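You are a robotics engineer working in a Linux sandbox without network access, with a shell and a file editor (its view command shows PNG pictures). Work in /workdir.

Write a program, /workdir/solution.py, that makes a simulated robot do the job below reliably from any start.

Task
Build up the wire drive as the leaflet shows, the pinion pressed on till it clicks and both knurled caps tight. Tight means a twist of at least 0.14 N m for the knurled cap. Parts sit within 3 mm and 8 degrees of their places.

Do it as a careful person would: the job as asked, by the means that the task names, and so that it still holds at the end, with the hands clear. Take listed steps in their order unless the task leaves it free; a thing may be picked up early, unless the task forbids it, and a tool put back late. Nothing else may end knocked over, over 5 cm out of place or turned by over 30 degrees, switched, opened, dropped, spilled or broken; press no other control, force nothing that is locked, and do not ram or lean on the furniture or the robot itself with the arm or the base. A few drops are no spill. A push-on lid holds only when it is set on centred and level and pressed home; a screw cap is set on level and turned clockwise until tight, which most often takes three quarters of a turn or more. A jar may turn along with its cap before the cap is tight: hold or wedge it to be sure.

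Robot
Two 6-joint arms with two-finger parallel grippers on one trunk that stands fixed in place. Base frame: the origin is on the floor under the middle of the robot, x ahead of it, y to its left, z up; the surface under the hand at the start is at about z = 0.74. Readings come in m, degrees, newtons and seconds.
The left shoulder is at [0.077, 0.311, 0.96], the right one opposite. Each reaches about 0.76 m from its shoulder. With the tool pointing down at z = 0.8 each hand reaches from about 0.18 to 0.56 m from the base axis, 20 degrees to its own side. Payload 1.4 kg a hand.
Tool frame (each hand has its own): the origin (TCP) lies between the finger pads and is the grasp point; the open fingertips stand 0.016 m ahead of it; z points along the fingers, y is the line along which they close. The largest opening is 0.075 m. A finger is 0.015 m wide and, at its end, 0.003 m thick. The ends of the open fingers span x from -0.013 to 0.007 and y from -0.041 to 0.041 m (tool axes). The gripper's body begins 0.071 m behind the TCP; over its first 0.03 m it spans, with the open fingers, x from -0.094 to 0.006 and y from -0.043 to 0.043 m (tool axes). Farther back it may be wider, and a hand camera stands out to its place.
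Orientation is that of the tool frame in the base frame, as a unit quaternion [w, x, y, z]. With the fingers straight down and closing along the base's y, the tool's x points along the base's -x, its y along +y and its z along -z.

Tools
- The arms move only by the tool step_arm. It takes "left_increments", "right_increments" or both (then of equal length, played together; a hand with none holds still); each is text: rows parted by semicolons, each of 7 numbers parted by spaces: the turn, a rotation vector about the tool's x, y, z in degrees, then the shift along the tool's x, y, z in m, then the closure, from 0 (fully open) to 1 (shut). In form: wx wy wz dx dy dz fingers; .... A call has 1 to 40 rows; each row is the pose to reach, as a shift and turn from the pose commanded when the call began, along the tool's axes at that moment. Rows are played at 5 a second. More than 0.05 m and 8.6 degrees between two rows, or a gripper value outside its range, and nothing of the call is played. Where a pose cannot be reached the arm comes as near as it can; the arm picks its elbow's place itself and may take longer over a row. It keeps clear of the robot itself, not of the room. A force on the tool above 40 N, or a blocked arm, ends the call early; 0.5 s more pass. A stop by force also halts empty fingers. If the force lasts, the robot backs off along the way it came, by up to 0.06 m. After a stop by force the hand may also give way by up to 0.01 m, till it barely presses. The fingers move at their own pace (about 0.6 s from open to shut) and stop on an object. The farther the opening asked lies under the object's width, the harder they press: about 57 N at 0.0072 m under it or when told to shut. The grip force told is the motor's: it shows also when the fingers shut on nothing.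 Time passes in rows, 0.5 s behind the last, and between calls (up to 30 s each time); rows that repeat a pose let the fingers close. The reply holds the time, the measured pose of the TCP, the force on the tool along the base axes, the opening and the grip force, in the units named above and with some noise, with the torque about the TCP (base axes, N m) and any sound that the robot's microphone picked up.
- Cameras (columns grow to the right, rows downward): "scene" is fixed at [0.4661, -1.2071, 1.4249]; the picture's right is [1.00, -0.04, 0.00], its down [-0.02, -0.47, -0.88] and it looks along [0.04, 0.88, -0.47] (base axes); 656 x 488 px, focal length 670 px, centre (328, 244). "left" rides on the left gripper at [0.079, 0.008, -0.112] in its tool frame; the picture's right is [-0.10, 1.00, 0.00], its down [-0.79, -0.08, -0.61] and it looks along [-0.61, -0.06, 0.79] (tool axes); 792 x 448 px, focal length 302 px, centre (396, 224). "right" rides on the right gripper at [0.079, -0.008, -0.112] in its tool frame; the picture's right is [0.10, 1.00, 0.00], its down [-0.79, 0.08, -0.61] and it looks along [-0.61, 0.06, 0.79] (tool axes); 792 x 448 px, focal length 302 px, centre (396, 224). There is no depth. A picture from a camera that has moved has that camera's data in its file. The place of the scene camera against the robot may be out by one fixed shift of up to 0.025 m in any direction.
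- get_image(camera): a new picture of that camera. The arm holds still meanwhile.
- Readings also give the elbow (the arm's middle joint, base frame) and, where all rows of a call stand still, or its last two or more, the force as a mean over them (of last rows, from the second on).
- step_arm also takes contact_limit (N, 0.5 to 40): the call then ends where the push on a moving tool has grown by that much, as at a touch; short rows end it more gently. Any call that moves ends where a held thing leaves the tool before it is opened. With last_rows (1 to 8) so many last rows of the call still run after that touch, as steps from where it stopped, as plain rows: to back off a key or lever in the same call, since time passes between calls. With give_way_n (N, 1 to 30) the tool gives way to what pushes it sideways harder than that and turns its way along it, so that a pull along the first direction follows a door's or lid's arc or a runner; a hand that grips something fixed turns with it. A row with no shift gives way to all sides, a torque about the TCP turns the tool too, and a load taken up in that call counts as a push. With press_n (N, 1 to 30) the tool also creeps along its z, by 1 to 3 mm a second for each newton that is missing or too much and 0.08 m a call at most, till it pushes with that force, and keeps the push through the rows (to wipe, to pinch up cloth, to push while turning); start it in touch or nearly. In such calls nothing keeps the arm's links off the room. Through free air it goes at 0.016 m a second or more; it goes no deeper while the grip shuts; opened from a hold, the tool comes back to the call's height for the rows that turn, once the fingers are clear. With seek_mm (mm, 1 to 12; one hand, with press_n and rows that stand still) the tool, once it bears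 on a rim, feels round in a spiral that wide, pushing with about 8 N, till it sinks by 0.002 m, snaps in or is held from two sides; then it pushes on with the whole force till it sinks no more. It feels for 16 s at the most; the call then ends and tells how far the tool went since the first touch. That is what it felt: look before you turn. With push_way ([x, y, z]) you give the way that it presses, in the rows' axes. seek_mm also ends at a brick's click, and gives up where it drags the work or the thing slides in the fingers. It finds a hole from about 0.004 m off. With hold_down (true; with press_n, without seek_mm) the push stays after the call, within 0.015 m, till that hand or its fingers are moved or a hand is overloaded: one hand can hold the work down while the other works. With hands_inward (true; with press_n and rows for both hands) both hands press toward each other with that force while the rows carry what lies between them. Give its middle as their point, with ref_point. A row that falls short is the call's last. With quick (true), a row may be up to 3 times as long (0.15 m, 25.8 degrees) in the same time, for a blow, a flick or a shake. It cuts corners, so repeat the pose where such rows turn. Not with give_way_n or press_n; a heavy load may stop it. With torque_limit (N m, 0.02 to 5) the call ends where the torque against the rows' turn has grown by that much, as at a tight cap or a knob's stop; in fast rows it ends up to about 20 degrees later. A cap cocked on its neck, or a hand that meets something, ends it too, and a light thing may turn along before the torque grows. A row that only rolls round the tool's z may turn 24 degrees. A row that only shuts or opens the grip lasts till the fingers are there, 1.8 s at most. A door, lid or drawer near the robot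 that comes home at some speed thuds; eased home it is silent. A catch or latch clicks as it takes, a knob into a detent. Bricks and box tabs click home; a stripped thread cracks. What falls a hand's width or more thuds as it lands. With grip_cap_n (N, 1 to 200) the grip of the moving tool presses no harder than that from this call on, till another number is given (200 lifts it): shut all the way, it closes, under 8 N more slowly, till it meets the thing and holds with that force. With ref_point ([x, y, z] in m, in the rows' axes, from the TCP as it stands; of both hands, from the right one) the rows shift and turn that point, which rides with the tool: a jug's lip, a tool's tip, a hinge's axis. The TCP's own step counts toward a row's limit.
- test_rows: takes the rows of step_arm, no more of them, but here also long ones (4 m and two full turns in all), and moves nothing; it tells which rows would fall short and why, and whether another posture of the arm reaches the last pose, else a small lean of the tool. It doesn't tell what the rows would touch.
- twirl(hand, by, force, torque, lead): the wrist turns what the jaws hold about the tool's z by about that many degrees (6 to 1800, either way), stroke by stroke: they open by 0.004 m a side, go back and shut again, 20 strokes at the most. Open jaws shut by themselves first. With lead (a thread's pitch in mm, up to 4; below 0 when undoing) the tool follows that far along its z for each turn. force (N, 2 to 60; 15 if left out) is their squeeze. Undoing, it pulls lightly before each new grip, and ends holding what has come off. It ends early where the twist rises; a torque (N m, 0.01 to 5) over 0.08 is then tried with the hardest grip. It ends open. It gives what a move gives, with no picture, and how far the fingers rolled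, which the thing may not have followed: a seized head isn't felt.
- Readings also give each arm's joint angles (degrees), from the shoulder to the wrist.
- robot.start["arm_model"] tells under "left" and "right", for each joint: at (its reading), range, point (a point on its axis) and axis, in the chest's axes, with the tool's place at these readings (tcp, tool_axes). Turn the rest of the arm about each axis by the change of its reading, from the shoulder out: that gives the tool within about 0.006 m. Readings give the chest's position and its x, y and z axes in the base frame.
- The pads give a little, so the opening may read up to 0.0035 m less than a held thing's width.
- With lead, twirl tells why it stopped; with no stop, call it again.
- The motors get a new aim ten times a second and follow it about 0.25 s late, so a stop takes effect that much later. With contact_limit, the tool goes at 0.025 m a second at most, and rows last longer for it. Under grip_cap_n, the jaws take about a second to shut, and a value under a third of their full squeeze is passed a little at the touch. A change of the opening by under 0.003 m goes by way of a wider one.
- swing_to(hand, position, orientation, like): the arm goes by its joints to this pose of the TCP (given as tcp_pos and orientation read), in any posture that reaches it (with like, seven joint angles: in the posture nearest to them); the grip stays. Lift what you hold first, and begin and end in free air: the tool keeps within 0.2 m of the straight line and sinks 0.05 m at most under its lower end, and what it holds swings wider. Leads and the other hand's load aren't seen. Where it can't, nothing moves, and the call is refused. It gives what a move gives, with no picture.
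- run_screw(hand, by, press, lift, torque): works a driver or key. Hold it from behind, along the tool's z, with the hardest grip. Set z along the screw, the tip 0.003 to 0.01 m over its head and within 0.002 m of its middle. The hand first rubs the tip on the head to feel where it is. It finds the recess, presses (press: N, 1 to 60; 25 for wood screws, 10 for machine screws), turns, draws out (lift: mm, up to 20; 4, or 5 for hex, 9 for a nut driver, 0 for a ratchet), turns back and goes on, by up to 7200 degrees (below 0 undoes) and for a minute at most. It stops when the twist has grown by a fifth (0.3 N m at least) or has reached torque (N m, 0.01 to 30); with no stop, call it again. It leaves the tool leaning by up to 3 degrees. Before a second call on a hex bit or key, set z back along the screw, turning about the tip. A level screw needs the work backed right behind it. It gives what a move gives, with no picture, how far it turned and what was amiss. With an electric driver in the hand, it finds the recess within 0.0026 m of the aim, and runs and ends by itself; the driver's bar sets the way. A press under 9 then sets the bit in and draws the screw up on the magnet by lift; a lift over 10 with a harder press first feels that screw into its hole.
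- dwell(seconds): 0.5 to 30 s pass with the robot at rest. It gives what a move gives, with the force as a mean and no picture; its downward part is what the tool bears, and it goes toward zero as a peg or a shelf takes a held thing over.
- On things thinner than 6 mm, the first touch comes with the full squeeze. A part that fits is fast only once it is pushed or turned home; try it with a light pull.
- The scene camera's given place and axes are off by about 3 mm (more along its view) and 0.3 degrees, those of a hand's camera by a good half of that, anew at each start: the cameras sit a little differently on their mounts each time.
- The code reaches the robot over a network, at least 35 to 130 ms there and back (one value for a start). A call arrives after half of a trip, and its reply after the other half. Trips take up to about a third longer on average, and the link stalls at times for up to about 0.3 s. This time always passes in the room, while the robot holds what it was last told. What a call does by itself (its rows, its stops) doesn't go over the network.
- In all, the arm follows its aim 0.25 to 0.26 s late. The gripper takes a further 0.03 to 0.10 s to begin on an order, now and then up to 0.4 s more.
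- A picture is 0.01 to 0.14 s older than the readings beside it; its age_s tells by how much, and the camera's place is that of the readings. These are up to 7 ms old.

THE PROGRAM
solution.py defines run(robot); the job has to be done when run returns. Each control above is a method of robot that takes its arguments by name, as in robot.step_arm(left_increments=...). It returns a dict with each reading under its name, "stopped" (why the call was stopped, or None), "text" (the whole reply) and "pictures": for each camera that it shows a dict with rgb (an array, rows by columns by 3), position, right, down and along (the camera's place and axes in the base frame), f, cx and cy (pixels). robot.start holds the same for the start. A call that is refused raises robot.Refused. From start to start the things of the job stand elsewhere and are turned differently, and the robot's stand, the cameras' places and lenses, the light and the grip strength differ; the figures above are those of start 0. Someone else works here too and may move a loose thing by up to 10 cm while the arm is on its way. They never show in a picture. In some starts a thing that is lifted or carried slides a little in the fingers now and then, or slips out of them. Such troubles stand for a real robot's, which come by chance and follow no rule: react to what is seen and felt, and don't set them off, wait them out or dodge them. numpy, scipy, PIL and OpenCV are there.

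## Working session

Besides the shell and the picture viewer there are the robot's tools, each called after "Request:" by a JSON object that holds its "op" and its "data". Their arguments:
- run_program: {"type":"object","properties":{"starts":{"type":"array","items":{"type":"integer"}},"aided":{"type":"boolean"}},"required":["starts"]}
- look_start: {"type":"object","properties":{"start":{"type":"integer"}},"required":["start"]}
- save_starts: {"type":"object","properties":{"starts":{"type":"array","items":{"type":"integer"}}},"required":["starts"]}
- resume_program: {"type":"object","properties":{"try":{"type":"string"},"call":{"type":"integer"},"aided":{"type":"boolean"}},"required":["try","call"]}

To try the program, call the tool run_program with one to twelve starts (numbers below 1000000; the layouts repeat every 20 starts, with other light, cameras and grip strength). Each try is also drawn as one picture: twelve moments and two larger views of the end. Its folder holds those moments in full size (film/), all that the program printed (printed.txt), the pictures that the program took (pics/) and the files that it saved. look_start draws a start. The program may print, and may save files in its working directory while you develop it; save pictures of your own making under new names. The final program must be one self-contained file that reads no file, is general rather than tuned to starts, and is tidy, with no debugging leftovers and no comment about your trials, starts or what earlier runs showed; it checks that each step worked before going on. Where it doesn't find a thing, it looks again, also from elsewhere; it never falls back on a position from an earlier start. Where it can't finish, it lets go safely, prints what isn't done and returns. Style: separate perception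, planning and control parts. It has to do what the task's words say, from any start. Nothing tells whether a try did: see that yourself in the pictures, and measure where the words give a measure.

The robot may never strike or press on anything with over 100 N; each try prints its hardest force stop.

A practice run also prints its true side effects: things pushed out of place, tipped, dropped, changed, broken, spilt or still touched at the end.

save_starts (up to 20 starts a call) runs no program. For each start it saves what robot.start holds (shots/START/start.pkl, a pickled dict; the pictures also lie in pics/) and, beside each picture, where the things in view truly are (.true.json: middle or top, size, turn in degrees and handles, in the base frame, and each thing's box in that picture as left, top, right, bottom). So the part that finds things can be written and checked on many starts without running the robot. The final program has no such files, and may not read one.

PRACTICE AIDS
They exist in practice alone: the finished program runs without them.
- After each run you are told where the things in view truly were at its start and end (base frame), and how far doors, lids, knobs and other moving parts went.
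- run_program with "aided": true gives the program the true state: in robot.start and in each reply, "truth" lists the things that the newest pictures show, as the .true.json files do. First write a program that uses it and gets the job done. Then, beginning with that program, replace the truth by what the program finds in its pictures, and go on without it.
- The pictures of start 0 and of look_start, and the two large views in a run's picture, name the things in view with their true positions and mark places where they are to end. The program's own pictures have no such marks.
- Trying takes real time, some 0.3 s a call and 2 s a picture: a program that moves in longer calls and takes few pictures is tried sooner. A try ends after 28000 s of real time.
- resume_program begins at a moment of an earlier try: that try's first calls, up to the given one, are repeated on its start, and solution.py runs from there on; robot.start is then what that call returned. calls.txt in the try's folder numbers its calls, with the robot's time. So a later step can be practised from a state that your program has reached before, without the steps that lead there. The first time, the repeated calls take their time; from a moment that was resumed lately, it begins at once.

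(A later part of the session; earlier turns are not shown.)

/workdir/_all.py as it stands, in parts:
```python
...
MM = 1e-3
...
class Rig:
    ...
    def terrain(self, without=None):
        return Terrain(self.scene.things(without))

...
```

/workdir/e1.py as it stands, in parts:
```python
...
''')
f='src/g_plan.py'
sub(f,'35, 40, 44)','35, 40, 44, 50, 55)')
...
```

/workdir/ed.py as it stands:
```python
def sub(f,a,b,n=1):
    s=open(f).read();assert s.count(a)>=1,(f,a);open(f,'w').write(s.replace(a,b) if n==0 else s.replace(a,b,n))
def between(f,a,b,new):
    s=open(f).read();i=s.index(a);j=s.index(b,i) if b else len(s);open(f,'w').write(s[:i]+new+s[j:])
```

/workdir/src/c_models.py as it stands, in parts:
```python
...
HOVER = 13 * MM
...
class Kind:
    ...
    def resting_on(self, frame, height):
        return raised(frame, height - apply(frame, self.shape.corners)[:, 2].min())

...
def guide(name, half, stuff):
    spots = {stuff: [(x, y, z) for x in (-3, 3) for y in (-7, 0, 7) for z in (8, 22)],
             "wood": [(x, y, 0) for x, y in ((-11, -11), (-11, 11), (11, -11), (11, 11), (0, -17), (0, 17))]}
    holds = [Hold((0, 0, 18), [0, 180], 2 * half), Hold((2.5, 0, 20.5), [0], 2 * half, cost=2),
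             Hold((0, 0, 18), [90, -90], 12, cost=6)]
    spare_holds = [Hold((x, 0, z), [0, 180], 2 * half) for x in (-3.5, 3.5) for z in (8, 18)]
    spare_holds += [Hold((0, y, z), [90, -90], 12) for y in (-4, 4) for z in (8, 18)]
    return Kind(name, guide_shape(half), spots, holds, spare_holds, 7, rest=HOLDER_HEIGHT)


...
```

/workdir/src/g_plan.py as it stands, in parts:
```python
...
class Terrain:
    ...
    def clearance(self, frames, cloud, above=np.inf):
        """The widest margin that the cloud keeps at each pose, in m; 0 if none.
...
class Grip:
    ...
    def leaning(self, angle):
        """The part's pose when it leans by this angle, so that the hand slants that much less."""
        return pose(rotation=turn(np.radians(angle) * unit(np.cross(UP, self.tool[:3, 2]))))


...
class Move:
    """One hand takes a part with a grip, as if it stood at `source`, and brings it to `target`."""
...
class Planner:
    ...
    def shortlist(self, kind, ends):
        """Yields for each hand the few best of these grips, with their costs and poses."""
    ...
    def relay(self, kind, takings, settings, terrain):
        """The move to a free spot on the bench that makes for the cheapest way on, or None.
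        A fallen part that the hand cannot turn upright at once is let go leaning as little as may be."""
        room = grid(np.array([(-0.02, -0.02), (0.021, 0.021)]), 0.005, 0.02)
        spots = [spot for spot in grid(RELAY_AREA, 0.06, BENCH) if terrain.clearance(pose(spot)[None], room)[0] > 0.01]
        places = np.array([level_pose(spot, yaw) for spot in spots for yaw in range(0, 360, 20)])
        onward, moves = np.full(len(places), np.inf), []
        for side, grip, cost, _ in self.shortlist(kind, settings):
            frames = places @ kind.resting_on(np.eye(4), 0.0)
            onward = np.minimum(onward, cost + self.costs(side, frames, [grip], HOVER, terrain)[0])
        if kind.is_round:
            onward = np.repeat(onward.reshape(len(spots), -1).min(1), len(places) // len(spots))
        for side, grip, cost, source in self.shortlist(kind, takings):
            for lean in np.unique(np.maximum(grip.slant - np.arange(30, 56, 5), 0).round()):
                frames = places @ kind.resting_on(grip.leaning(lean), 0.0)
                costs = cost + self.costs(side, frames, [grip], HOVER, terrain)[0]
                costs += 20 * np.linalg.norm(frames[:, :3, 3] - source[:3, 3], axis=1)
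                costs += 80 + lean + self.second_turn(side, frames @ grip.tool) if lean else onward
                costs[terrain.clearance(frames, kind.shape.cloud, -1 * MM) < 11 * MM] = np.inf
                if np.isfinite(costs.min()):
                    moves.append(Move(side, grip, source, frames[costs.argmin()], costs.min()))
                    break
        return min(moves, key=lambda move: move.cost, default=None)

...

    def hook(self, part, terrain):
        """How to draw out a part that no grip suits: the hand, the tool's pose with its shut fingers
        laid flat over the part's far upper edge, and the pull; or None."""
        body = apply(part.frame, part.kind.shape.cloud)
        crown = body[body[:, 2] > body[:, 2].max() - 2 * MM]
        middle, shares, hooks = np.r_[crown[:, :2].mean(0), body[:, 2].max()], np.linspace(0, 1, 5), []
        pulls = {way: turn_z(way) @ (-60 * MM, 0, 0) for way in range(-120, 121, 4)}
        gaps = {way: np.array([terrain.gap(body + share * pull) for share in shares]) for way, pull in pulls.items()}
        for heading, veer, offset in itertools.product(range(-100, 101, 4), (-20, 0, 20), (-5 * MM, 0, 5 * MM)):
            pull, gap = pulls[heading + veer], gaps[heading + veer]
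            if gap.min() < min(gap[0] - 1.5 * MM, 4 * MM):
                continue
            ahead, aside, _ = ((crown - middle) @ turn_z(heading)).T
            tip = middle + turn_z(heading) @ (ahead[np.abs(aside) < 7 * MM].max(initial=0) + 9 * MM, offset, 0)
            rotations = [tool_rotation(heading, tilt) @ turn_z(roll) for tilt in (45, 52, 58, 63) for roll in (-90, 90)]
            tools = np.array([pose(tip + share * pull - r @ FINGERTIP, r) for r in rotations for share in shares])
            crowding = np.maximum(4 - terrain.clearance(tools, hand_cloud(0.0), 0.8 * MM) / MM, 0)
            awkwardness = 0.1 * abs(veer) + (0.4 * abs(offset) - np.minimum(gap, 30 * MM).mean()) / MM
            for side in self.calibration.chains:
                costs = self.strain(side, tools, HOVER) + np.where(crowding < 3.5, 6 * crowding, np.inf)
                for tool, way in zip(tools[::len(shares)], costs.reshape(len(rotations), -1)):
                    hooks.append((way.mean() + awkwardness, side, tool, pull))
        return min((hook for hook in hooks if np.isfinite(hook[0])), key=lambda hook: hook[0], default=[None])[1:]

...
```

```bash
cd /workdir && PYTHONPATH=. python - <<'E'
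from ed import *
f='src/g_plan.py'
between(f,'        onward, moves = np.full(len(places)','    def hook(self','''
        def costs_at(side, grip, lean=0.0, height=0.0):
            frames = places @ kind.resting_on(grip.leaning(lean), height)
            cramped = terrain.clearance(frames, kind.shape.cloud, -1 * MM) < 11 * MM
            return frames, np.where(cramped, np.inf, self.costs(side, frames, [grip], HOVER, terrain)[0])

        onward, moves = np.full(len(places), np.inf), []
        for side, grip, cost, _ in self.shortlist(kind, settings):
            onward = np.minimum(onward, cost + costs_at(side, grip)[1])
        if kind.is_round:
            onward = np.repeat(onward.reshape(len(spots), -1).min(1), len(places) // len(spots))
        for side, grip, cost, source in self.shortlist(kind, takings):
            for lean in np.unique(np.maximum(grip.slant - np.arange(30, 56, 5), 0).round()):
                frames, costs = costs_at(side, grip, lean)
                if np.isfinite(costs.min()):
                    costs += cost + 20 * np.linalg.norm(frames[:, :3, 3] - source[:3, 3], axis=1)
                    costs += 80 + lean + np.minimum(costs_at(side, grip, lean + 90, 20 * MM)[1], 60) if lean else onward
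                    moves.append(Move(side, grip, source, frames[costs.argmin()], costs.min()))
                    break
        return min((move for move in moves if np.isfinite(move.cost)), key=lambda move: move.cost, default=None)

''')
sub(f,'''        A fallen part that the hand cannot turn upright at once is let go leaning as little as may be."""''','''        A fallen part that the hand cannot turn upright at once is let go leaning as little as may be,
        and so that it can be gripped again with the hand slanting the other way."""''')
f='src/c_models.py'
sub(f,'[0, 180], 2 * half) for x in (-3.5, 3.5) for z in (8, 18)]','[0, 180], 2 * half, cost=18 - z) for x in (-3.5, 3.5) for z in (8, 18)]')
sub(f,'[90, -90], 12) for y in (-4, 4) for z in (8, 18)]','[90, -90], 12, cost=18 - z) for y in (-4, 4) for z in (8, 18)]')
E
export OMP_NUM_THREADS=1 OPENBLAS_NUM_THREADS=1; python -c "import kv"; (ulimit -v 2500000; timeout 550 python t33.py 0 48 guide arm > t3a.out 2>&1 & sleep 3; timeout 550 python t33.py 1 48 guide arm > t3b.out 2>&1; wait); cat t3a.out t3b.out | sort -k3,4 -s
```

```text
0 L17 blue wire guide [   0 -151  -62] lean 90: STUCK 5s
4 L14 blue wire guide [  -6 -100    9] lean 90: [r h10 90/-40 sl 50>40 c39 0>0] [l h0 0/25 sl 25>25 c8 seat] ok 5s
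8 L14 blue wire guide [-26 -95   6] lean 90: [l h6 0/-40 sl 50>40 c36 0>0] [l h0 0/25 sl 25>25 c9 seat] ok 5s
12 L12 blue wire guide [34 92  6] lean 90: [l h6 180/120 sl 30>50 c184 70>90] [l h6 180/55 sl 35>55 c32 0>0] [r h0 0/35 sl 35>35 c11 seat] ok 22s
16 L10 blue wire guide [ -63 -126  -62] lean 90: [r h6 0/-60 sl 30>45 c124 15>90] [r h6 0/-45 sl 45>45 c30 0>0] [l h0 0/25 sl 25>25 c7 seat] ok 19s
20 L17 blue wire guide [-35 -56  15] lean 180: [r h3 180/-120 sl 60>35 c218 85>90] [r h4 180/-45 sl 45>45 c28 0>0] [l h0 0/25 sl 25>25 c6 seat] ok 21s
24 L7 blue wire guide [ -32 -106    9] lean 90: [r h10 90/45 sl 45>45 c28 0>0] [l h0 0/25 sl 25>25 c7 seat] ok 6s
28 L13 blue wire guide [33 11  6] lean 90: STUCK 7s
32 L17 blue wire guide [-23 -81   9] lean 90: hook [l h8 90/130 sl 40>50 c193 80>90] [l h8 90/55 sl 35>55 c35 0>0] [l h0 0/25 sl 25>25 c8 seat] ok 49s
36 L7 blue wire guide [ -67 -173  -62] lean 90: [r h5 180/100 sl 10>50 c179 50>90] [r h6 180/65 sl 25>55 c116 10>90] [r h6 180/65 sl 25>55 c116 10>90] [r h6 180/65 sl 25>55 c116 10>90] [r h6 180/65 sl 25>55 c116 10>90] [r h6 180/65 sl 25>55 c116 10>90] ENDLESS 60s
40 L11 blue wire guide [36 42  6] lean 90: [l h6 180/120 sl 30>50 c186 70>90] [l h6 180/55 sl 35>55 c32 0>0] [r h0 0/35 sl 35>35 c11 seat] ok 17s
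44 L13 blue wire guide [22 79  6] lean 90: [l h4 0/115 sl 25>50 c179 65>90] [l h4 0/65 sl 25>55 c117 10>90] [l h4 0/65 sl 25>55 c117 10>90] [l h4 0/60 sl 30>55 c112 5>0] [l h0 0/25 sl 25>25 c9 seat] ok 42s
1 L9 brass wire guide [-33 -72   6] lean 90: [r h6 0/-40 sl 50>40 c37 0>0] [r h1 0/25 sl 25>25 c14 seat] ok 7s
5 L13 brass wire guide [ -21 -105    6] lean 90: [r h4 180/-35 sl 55>35 c35 0>0] [r h1 0/25 sl 25>25 c14 seat] ok 7s
9 L8 brass wire guide [ -57 -115  -57] lean 90: [r h10 90/-40 sl 50>40 c30 0>0] [r h1 0/25 sl 25>25 c11 seat] ok 7s
13 L17 brass wire guide [ -12 -103    6] lean 90: [l h6 0/-40 sl 50>40 c44 0>0] [r h1 0/25 sl 25>25 c12 seat] ok 8s
17 L14 brass wire guide [ -74 -114  -62] lean 90: [r h4 180/-50 sl 40>45 c117 5>0] [r h2 90/30 sl 30>30 c16 seat] ok 8s
21 L6 brass wire guide [ 36 -32   6] lean 90: STUCK 7s
25 L10 brass wire guide [ -48 -103  -57] lean 90: STUCK 37s
29 L18 brass wire guide [-25  48  10] lean 90: hook [r h7 90/120 sl 30>50 c194 70>90] [r h8 90/60 sl 30>55 c112 5>0] [r h1 0/25 sl 25>25 c12 seat] ok 45s
33 L17 brass wire guide [ -31 -106   10] lean 90: [r h10 90/-45 sl 45>45 c34 0>0] [r h1 0/25 sl 25>25 c11 seat] ok 7s
37 L3 brass wire guide [-30 -46  10] lean 90: [r h10 -90/50 sl 40>50 c35 0>0] [r h1 0/25 sl 25>25 c14 seat] ok 8s
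41 L13 brass wire guide [-24 -63  10] lean 90: hook [r h8 90/130 sl 40>50 c198 80>90] [r h8 90/55 sl 35>55 c32 0>0] [r h1 0/25 sl 25>25 c14 seat] ok 42s
45 L18 brass wire guide [ -67 -156  -57] lean 90: [r h9 -90/100 sl 10>50 c169 50>90] [r h10 -90/70 sl 20>55 c120 15>0] [r h1 0/25 sl 25>25 c12 seat] ok 19s
2 L16 inlet pressure arm [  93 -202  -51] lean 121: [r h7 180/130 sl 16>55 c197 75>90] [r h0 180/70 sl 32>55 c134 15>0] [r h1 -78/0 sl 0>0 c17 0>0] [r h0 0/35 sl 35>35 c15 seat] ok 34s
6 L8 inlet pressure arm [125 -81 -51] lean 0: [r h2 45/30 sl 30>30 c24 seat] ok 1s
10 L15 inlet pressure arm [133 -78 -51] lean 90: [r h3 180/-55 sl 36>40 c139 15>0] [r h2 45/30 sl 30>30 c17 seat] ok 10s
14 L3 inlet pressure arm [  12 -209  -41] lean 90: [r h8 -90/50 sl 50>50 c54 0>0] [r h0 0/35 sl 35>35 c18 seat] ok 14s
18 L17 inlet pressure arm [ 68 -81  23] lean 48: [r h1 -78/25 sl 42>25 c32 0>0] [r h0 0/35 sl 35>35 c15 seat] ok 10s
22 L15 inlet pressure arm [105 -73 -41] lean 90: [r h8 -90/100 sl 34>55 c181 45>0] [r h1 -78/0 sl 0>0 c18 0>0] [r h0 0/35 sl 35>35 c14 seat] ok 17s
26 L17 inlet pressure arm [  52 -163  -51] lean 180: [r h5 345/-125 sl 55>50 c207 75>90] [r h5 315/-40 sl 53>35 c135 5>0] [r h1 -78/0 sl 0>0 c17 0>0] [r h0 0/35 sl 35>35 c15 seat] ok 28s
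34 L1 inlet pressure arm [  67 -109   16] lean 0: [r h2 -135/25 sl 25>25 c33 0>0] [r h0 0/35 sl 35>35 c16 seat] ok 12s
38 L4 inlet pressure arm [127 -85 -51] lean 90: hook hook [r h3 0/120 sl 31>55 c175 65>90] [r h3 0/85 sl 9>55 c134 30>0] [r h0 0/35 sl 35>35 c18 seat] ok 57s
42 L1 inlet pressure arm [ 114 -152  -51] lean 180: [r h7 0/-135 sl 45>45 c221 90>90] [r h5 330/-40 sl 50>35 c134 5>0] [r h2 45/30 sl 30>30 c16 seat] ok 31s
46 L10 inlet pressure arm [ 159 -150  -51] lean 180: [r h3 150/-130 sl 50>50 c199 80>90] [r h3 180/-45 sl 45>40 c120 5>0] [r h2 45/30 sl 30>30 c17 seat] ok 37s
3 L16 outlet pressure arm [ 143 -265  -51] lean 90: [r h3 0/120 sl 31>55 c175 65>90] [r h3 0/85 sl 9>55 c134 30>0] [r h1 78/35 sl 35>35 c10 seat] ok 23s
7 L18 outlet pressure arm [ 60 -67  16] lean 90: [r h3 180/-45 sl 45>40 c119 5>0] [r h1 78/35 sl 35>35 c11 seat] ok 12s
11 L2 outlet pressure arm [ 151 -153  -51] lean 90: [r h3 0/130 sl 41>55 c189 75>90] [r h3 180/-55 sl 36>40 c132 15>0] [r h1 78/35 sl 35>35 c11 seat] ok 28s
15 L18 outlet pressure arm [ 177 -206  -52] lean 90: hook [r h0 0/-60 sl 38>50 c141 10>0] [r h1 78/35 sl 35>35 c10 seat] ok 51s
19 L11 outlet pressure arm [ 66 -52  23] lean 121: [r h5 210/120 sl 60>55 c199 65>90] [l h5 30/-35 sl 55>35 c44 0>0] [r h1 78/35 sl 35>35 c11 seat] ok 28s
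23 L0 outlet pressure arm [  87 -207  -51] lean 180: [r h5 75/-125 sl 55>55 c203 70>90] [r h5 45/-50 sl 44>40 c135 10>0] [r h0 0/25 sl 25>25 c13 seat] ok 22s
27 L0 outlet pressure arm [ 112 -280  -51] lean 0: [r h1 78/35 sl 35>35 c16 seat] ok 1s
31 L10 outlet pressure arm [ 157 -351  -51] lean 90: [r h3 0/125 sl 36>55 c183 70>90] [r h3 0/85 sl 9>55 c134 30>0] [r h1 78/35 sl 35>35 c11 seat] ok 23s
35 L2 outlet pressure arm [ 152 -128  -51] lean 180: [r h7 0/-135 sl 45>45 c220 90>90] [l h5 30/-35 sl 55>35 c45 0>0] [r h1 78/35 sl 35>35 c11 seat] ok 27s
39 L19 outlet pressure arm [ 106 -182  -51] lean 0: [r h2 135/25 sl 25>25 c27 0>0] [r h1 78/35 sl 35>35 c10 seat] ok 7s
43 L10 outlet pressure arm [ 129 -358  -41] lean 90: [r h8 -90/-45 sl 54>40 c149 5>0] [r h1 -102/0 sl 0>0 c16 0>0] [r h0 0/25 sl 25>25 c13 seat] ok 21s
47 L1 outlet pressure arm [ 105 -209  -51] lean 90: hook STUCK 33s
```

```bash
cd /workdir && ls && wc -l src/*.py && cat build.py && cat devlog.py
```

```text
__pycache__
_all.py
_res.py
arm_fit.py
ba0.py
base.py
build.py
crop.py
dev.py
dev2.py
devlog.py
drops.pkl
drops.py
dv.py
e1.py
ed.py
exp_cap.py
exp_cap2.py
exp_drag.py
exp_drag2.py
exp_drop.py
exp_fric.py
exp_seek.py
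exp_survey.py
exp_swing.py
find_test.out
find_test.py
fing_fit.py
fr.py
hdata.pkl
hdata.py
intr.py
kd.pkl
kin.py
kinfit.py
kinfit2.py
kv.py
lay.py
layouts.pkl
miss.py
mont.py
ortho.py
part_fit.py
parts_view.py
pfit.py
pics
plate.pkl
plate2.pkl
plate2.py
plate_fit.py
res.py
runs
sdata.py
shots
show.py
sk.py
solution.py
src
src_v1
src_v2
src_v3
st0.pkl
st0a.pkl
st1.pkl
st1a.pkl
start0
sv.py
t1.py
t10.py
t11.py
t12.py
t13.py
t14.py
t15.py
t16.py
t17.py
t18.py
t19.py
t2.py
t20.py
t21.py
t22.py
t23.py
t24.py
t25.py
t26.py
t27.py
t28.py
t29.py
t3.py
t30.py
t31.py
t32.py
t33.py
t3a.out
t3b.out
t4.py
t5.py
t6.py
t7.py
t8.py
t9.py
ts.py
v
   128 src/a_geometry.py
   182 src/b_shape.py
   229 src/c_models.py
   215 src/d_fit.py
   129 src/e_find.py
   160 src/e_stray.py
   156 src/f_chain.py
   350 src/g_plan.py
   242 src/h_hand.py
   172 src/i_look.py
   222 src/j_work.py
   108 src/k_job.py
  2293 total
import glob,sys
src=''.join(open(f).read() for f in sorted(glob.glob('/workdir/src/*.py')))
if 'final' in sys.argv: src=''.join(l for l in src.splitlines(True) if not l.rstrip().endswith('#D'))
else:
    src+='\n'+open('/workdir/devlog.py').read()
    for a in sys.argv[1:]: src+='\n'+open(a).read()
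compile(src,'s','exec');open('/workdir/solution.py','w').write(src)
import pickle,os,time,copy
_n=[0];_t0=time.process_time();_now=[0];_calls=[0]
np.set_printoptions(precision=1,suppress=True,linewidth=200)
def log(*a):
    with open('log.txt','a') as f: print(*a,file=f)
def clock(): return 'call %d t=%.0f cpu=%.0f'%(_calls[0],_now[0],time.process_time()-_t0)
def mm(v): return np.round(np.asarray(v)*1e3,1)
def mmd(a,b):
    if a is None:return ''
    s=np.r_[b[:3,3]-a[:3,3],turn_vector(b@inverse(a))];return '[%.1f %.1f %.1f|%.1f %.1f %.1f]'%(*s[:3]*1e3,*np.degrees(s[3:]))
def extra(h):
    t=' ## '.join(l for l in h.text.split('\n') if "joints allow" not in l and not l.startswith(('time_s','left_','right_','chest','truth','stops so far')))
    return t.replace('the force on the tool changed by as much as was asked','LIMIT').replace('; the commanded pose now lies on the row\'s line, as far along as the tool got','')[:300]
_rig=[None];_ri=Rig.__init__
def _init(s,r): _rig[0]=s;_ri(s,r)
Rig.__init__=_init
def keep(hand,picture,scene):
    _n[0]+=1;log('  pic',_n[0],clock())
    st=dict(calibration=hand.calibration,loose=[(p.kind.name,p.frame,p.score) for p in scene.loose],fitted=[(p.kind.name,p.frame) for p in scene.fitted],holders={k.name:f for k,f in scene.holders.items()})
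    pic={**picture,'rgb':cv2.imencode('.png',np.asarray(picture['rgb']))[1]}
    pickle.dump(dict(picture=pic,side=hand.side,tool=hand.tool,mount=hand.mount,gap=hand.gap,angles=hand.angles,held=hand.held,load=hand.load and hand.load.kind.name,truth=_truth[0],call=_calls[0],
      hands={s:{k:getattr(h,k) for k in ('command','is_anchored','mount','stated_mount','opening','fingers_found')} for s,h in _rig[0].hands.items()},correction=hand.correction,opening=hand.opening,hold=hand.load and (hand.load.kind.holds+hand.load.kind.spare_holds).index(hand.hold),cal={k:v for k,v in hand.calibration.__dict__.items() if k!='chains'},
      **{k:v for k,v in st.items() if k!='calibration'}),open('k%03d.pkl'%_n[0],'wb'))
class Spy:
    def __init__(s,r):
        s.r=r;s.start=r.start;s.Refused=r.Refused;_truth[0]=r.start.get('truth');pickle.dump(dict(r.start),open('start.pkl','wb'))
    def __getattr__(s,n):
        def call(**k):
            out=getattr(s.r,n)(**k);_calls[0]+=1;_now[0]=out.get('time_s',_now[0])
            if out.get('truth') is not None and n=='get_image': _truth[0]=out['truth']
            return out
        return call
_truth=[None];_run=run
def run(robot):
    try: return _run(Spy(robot))
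    except BaseException:
        import traceback;log(traceback.format_exc());print(traceback.format_exc()[-400:])
    finally: log('END',clock())
def truly(kind,frame):
    """true offset of the nearest part of this kind from the frame"""
    best=''
    key={'drive gear':'gear','inlet pressure arm':'inlet','outlet pressure arm':'outlet'}.get(kind.name,kind.name);d0=1
    half={PINION:10.3,GEAR:11,ROLL:6,CAP:8.3,BLUE_GUIDE:8.7,BRASS_GUIDE:8.7,INLET_ARM:16.3,OUTLET_ARM:16.3,TENSIONER:11}[kind]*MM
    for t in _truth[0] or ():
        if key in t['name']:
            yaw=0 if kind.is_round else wrap(t['yaw']+90)
            off={INLET_ARM:(0.0122,-0.0292,0),OUTLET_ARM:(0.0122,0.0292,0),TENSIONER:(-0.0445,0,0)}.get(kind,(0,0,0))
            p=np.array(t['centre'])+turn_z(yaw)@off-(0.52,-0.05,0.808+half)-frame[:3,3]
            if np.linalg.norm(p[:2])<d0: d0=np.linalg.norm(p[:2]);best='TRUE %s yaw %.0f tilt %s'%(mm(p),wrap(t['yaw']+90),t.get('tilt'))
    return best

def truly_any(kind,frame):
    key={'drive gear':'gear'}.get(kind.name,kind.name)
    ts=[(np.array(t['centre'])-(0.52,-0.05,0.808)-apply(frame,kind.shape.middle),t.get('tilt')) for t in _truth[0] or () if key in t['name']]
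    return 'TRUE %s tilt %s'%min(((mm(a),b) for a,b in ts),key=lambda t:np.linalg.norm(t[0])) if ts else ''
```

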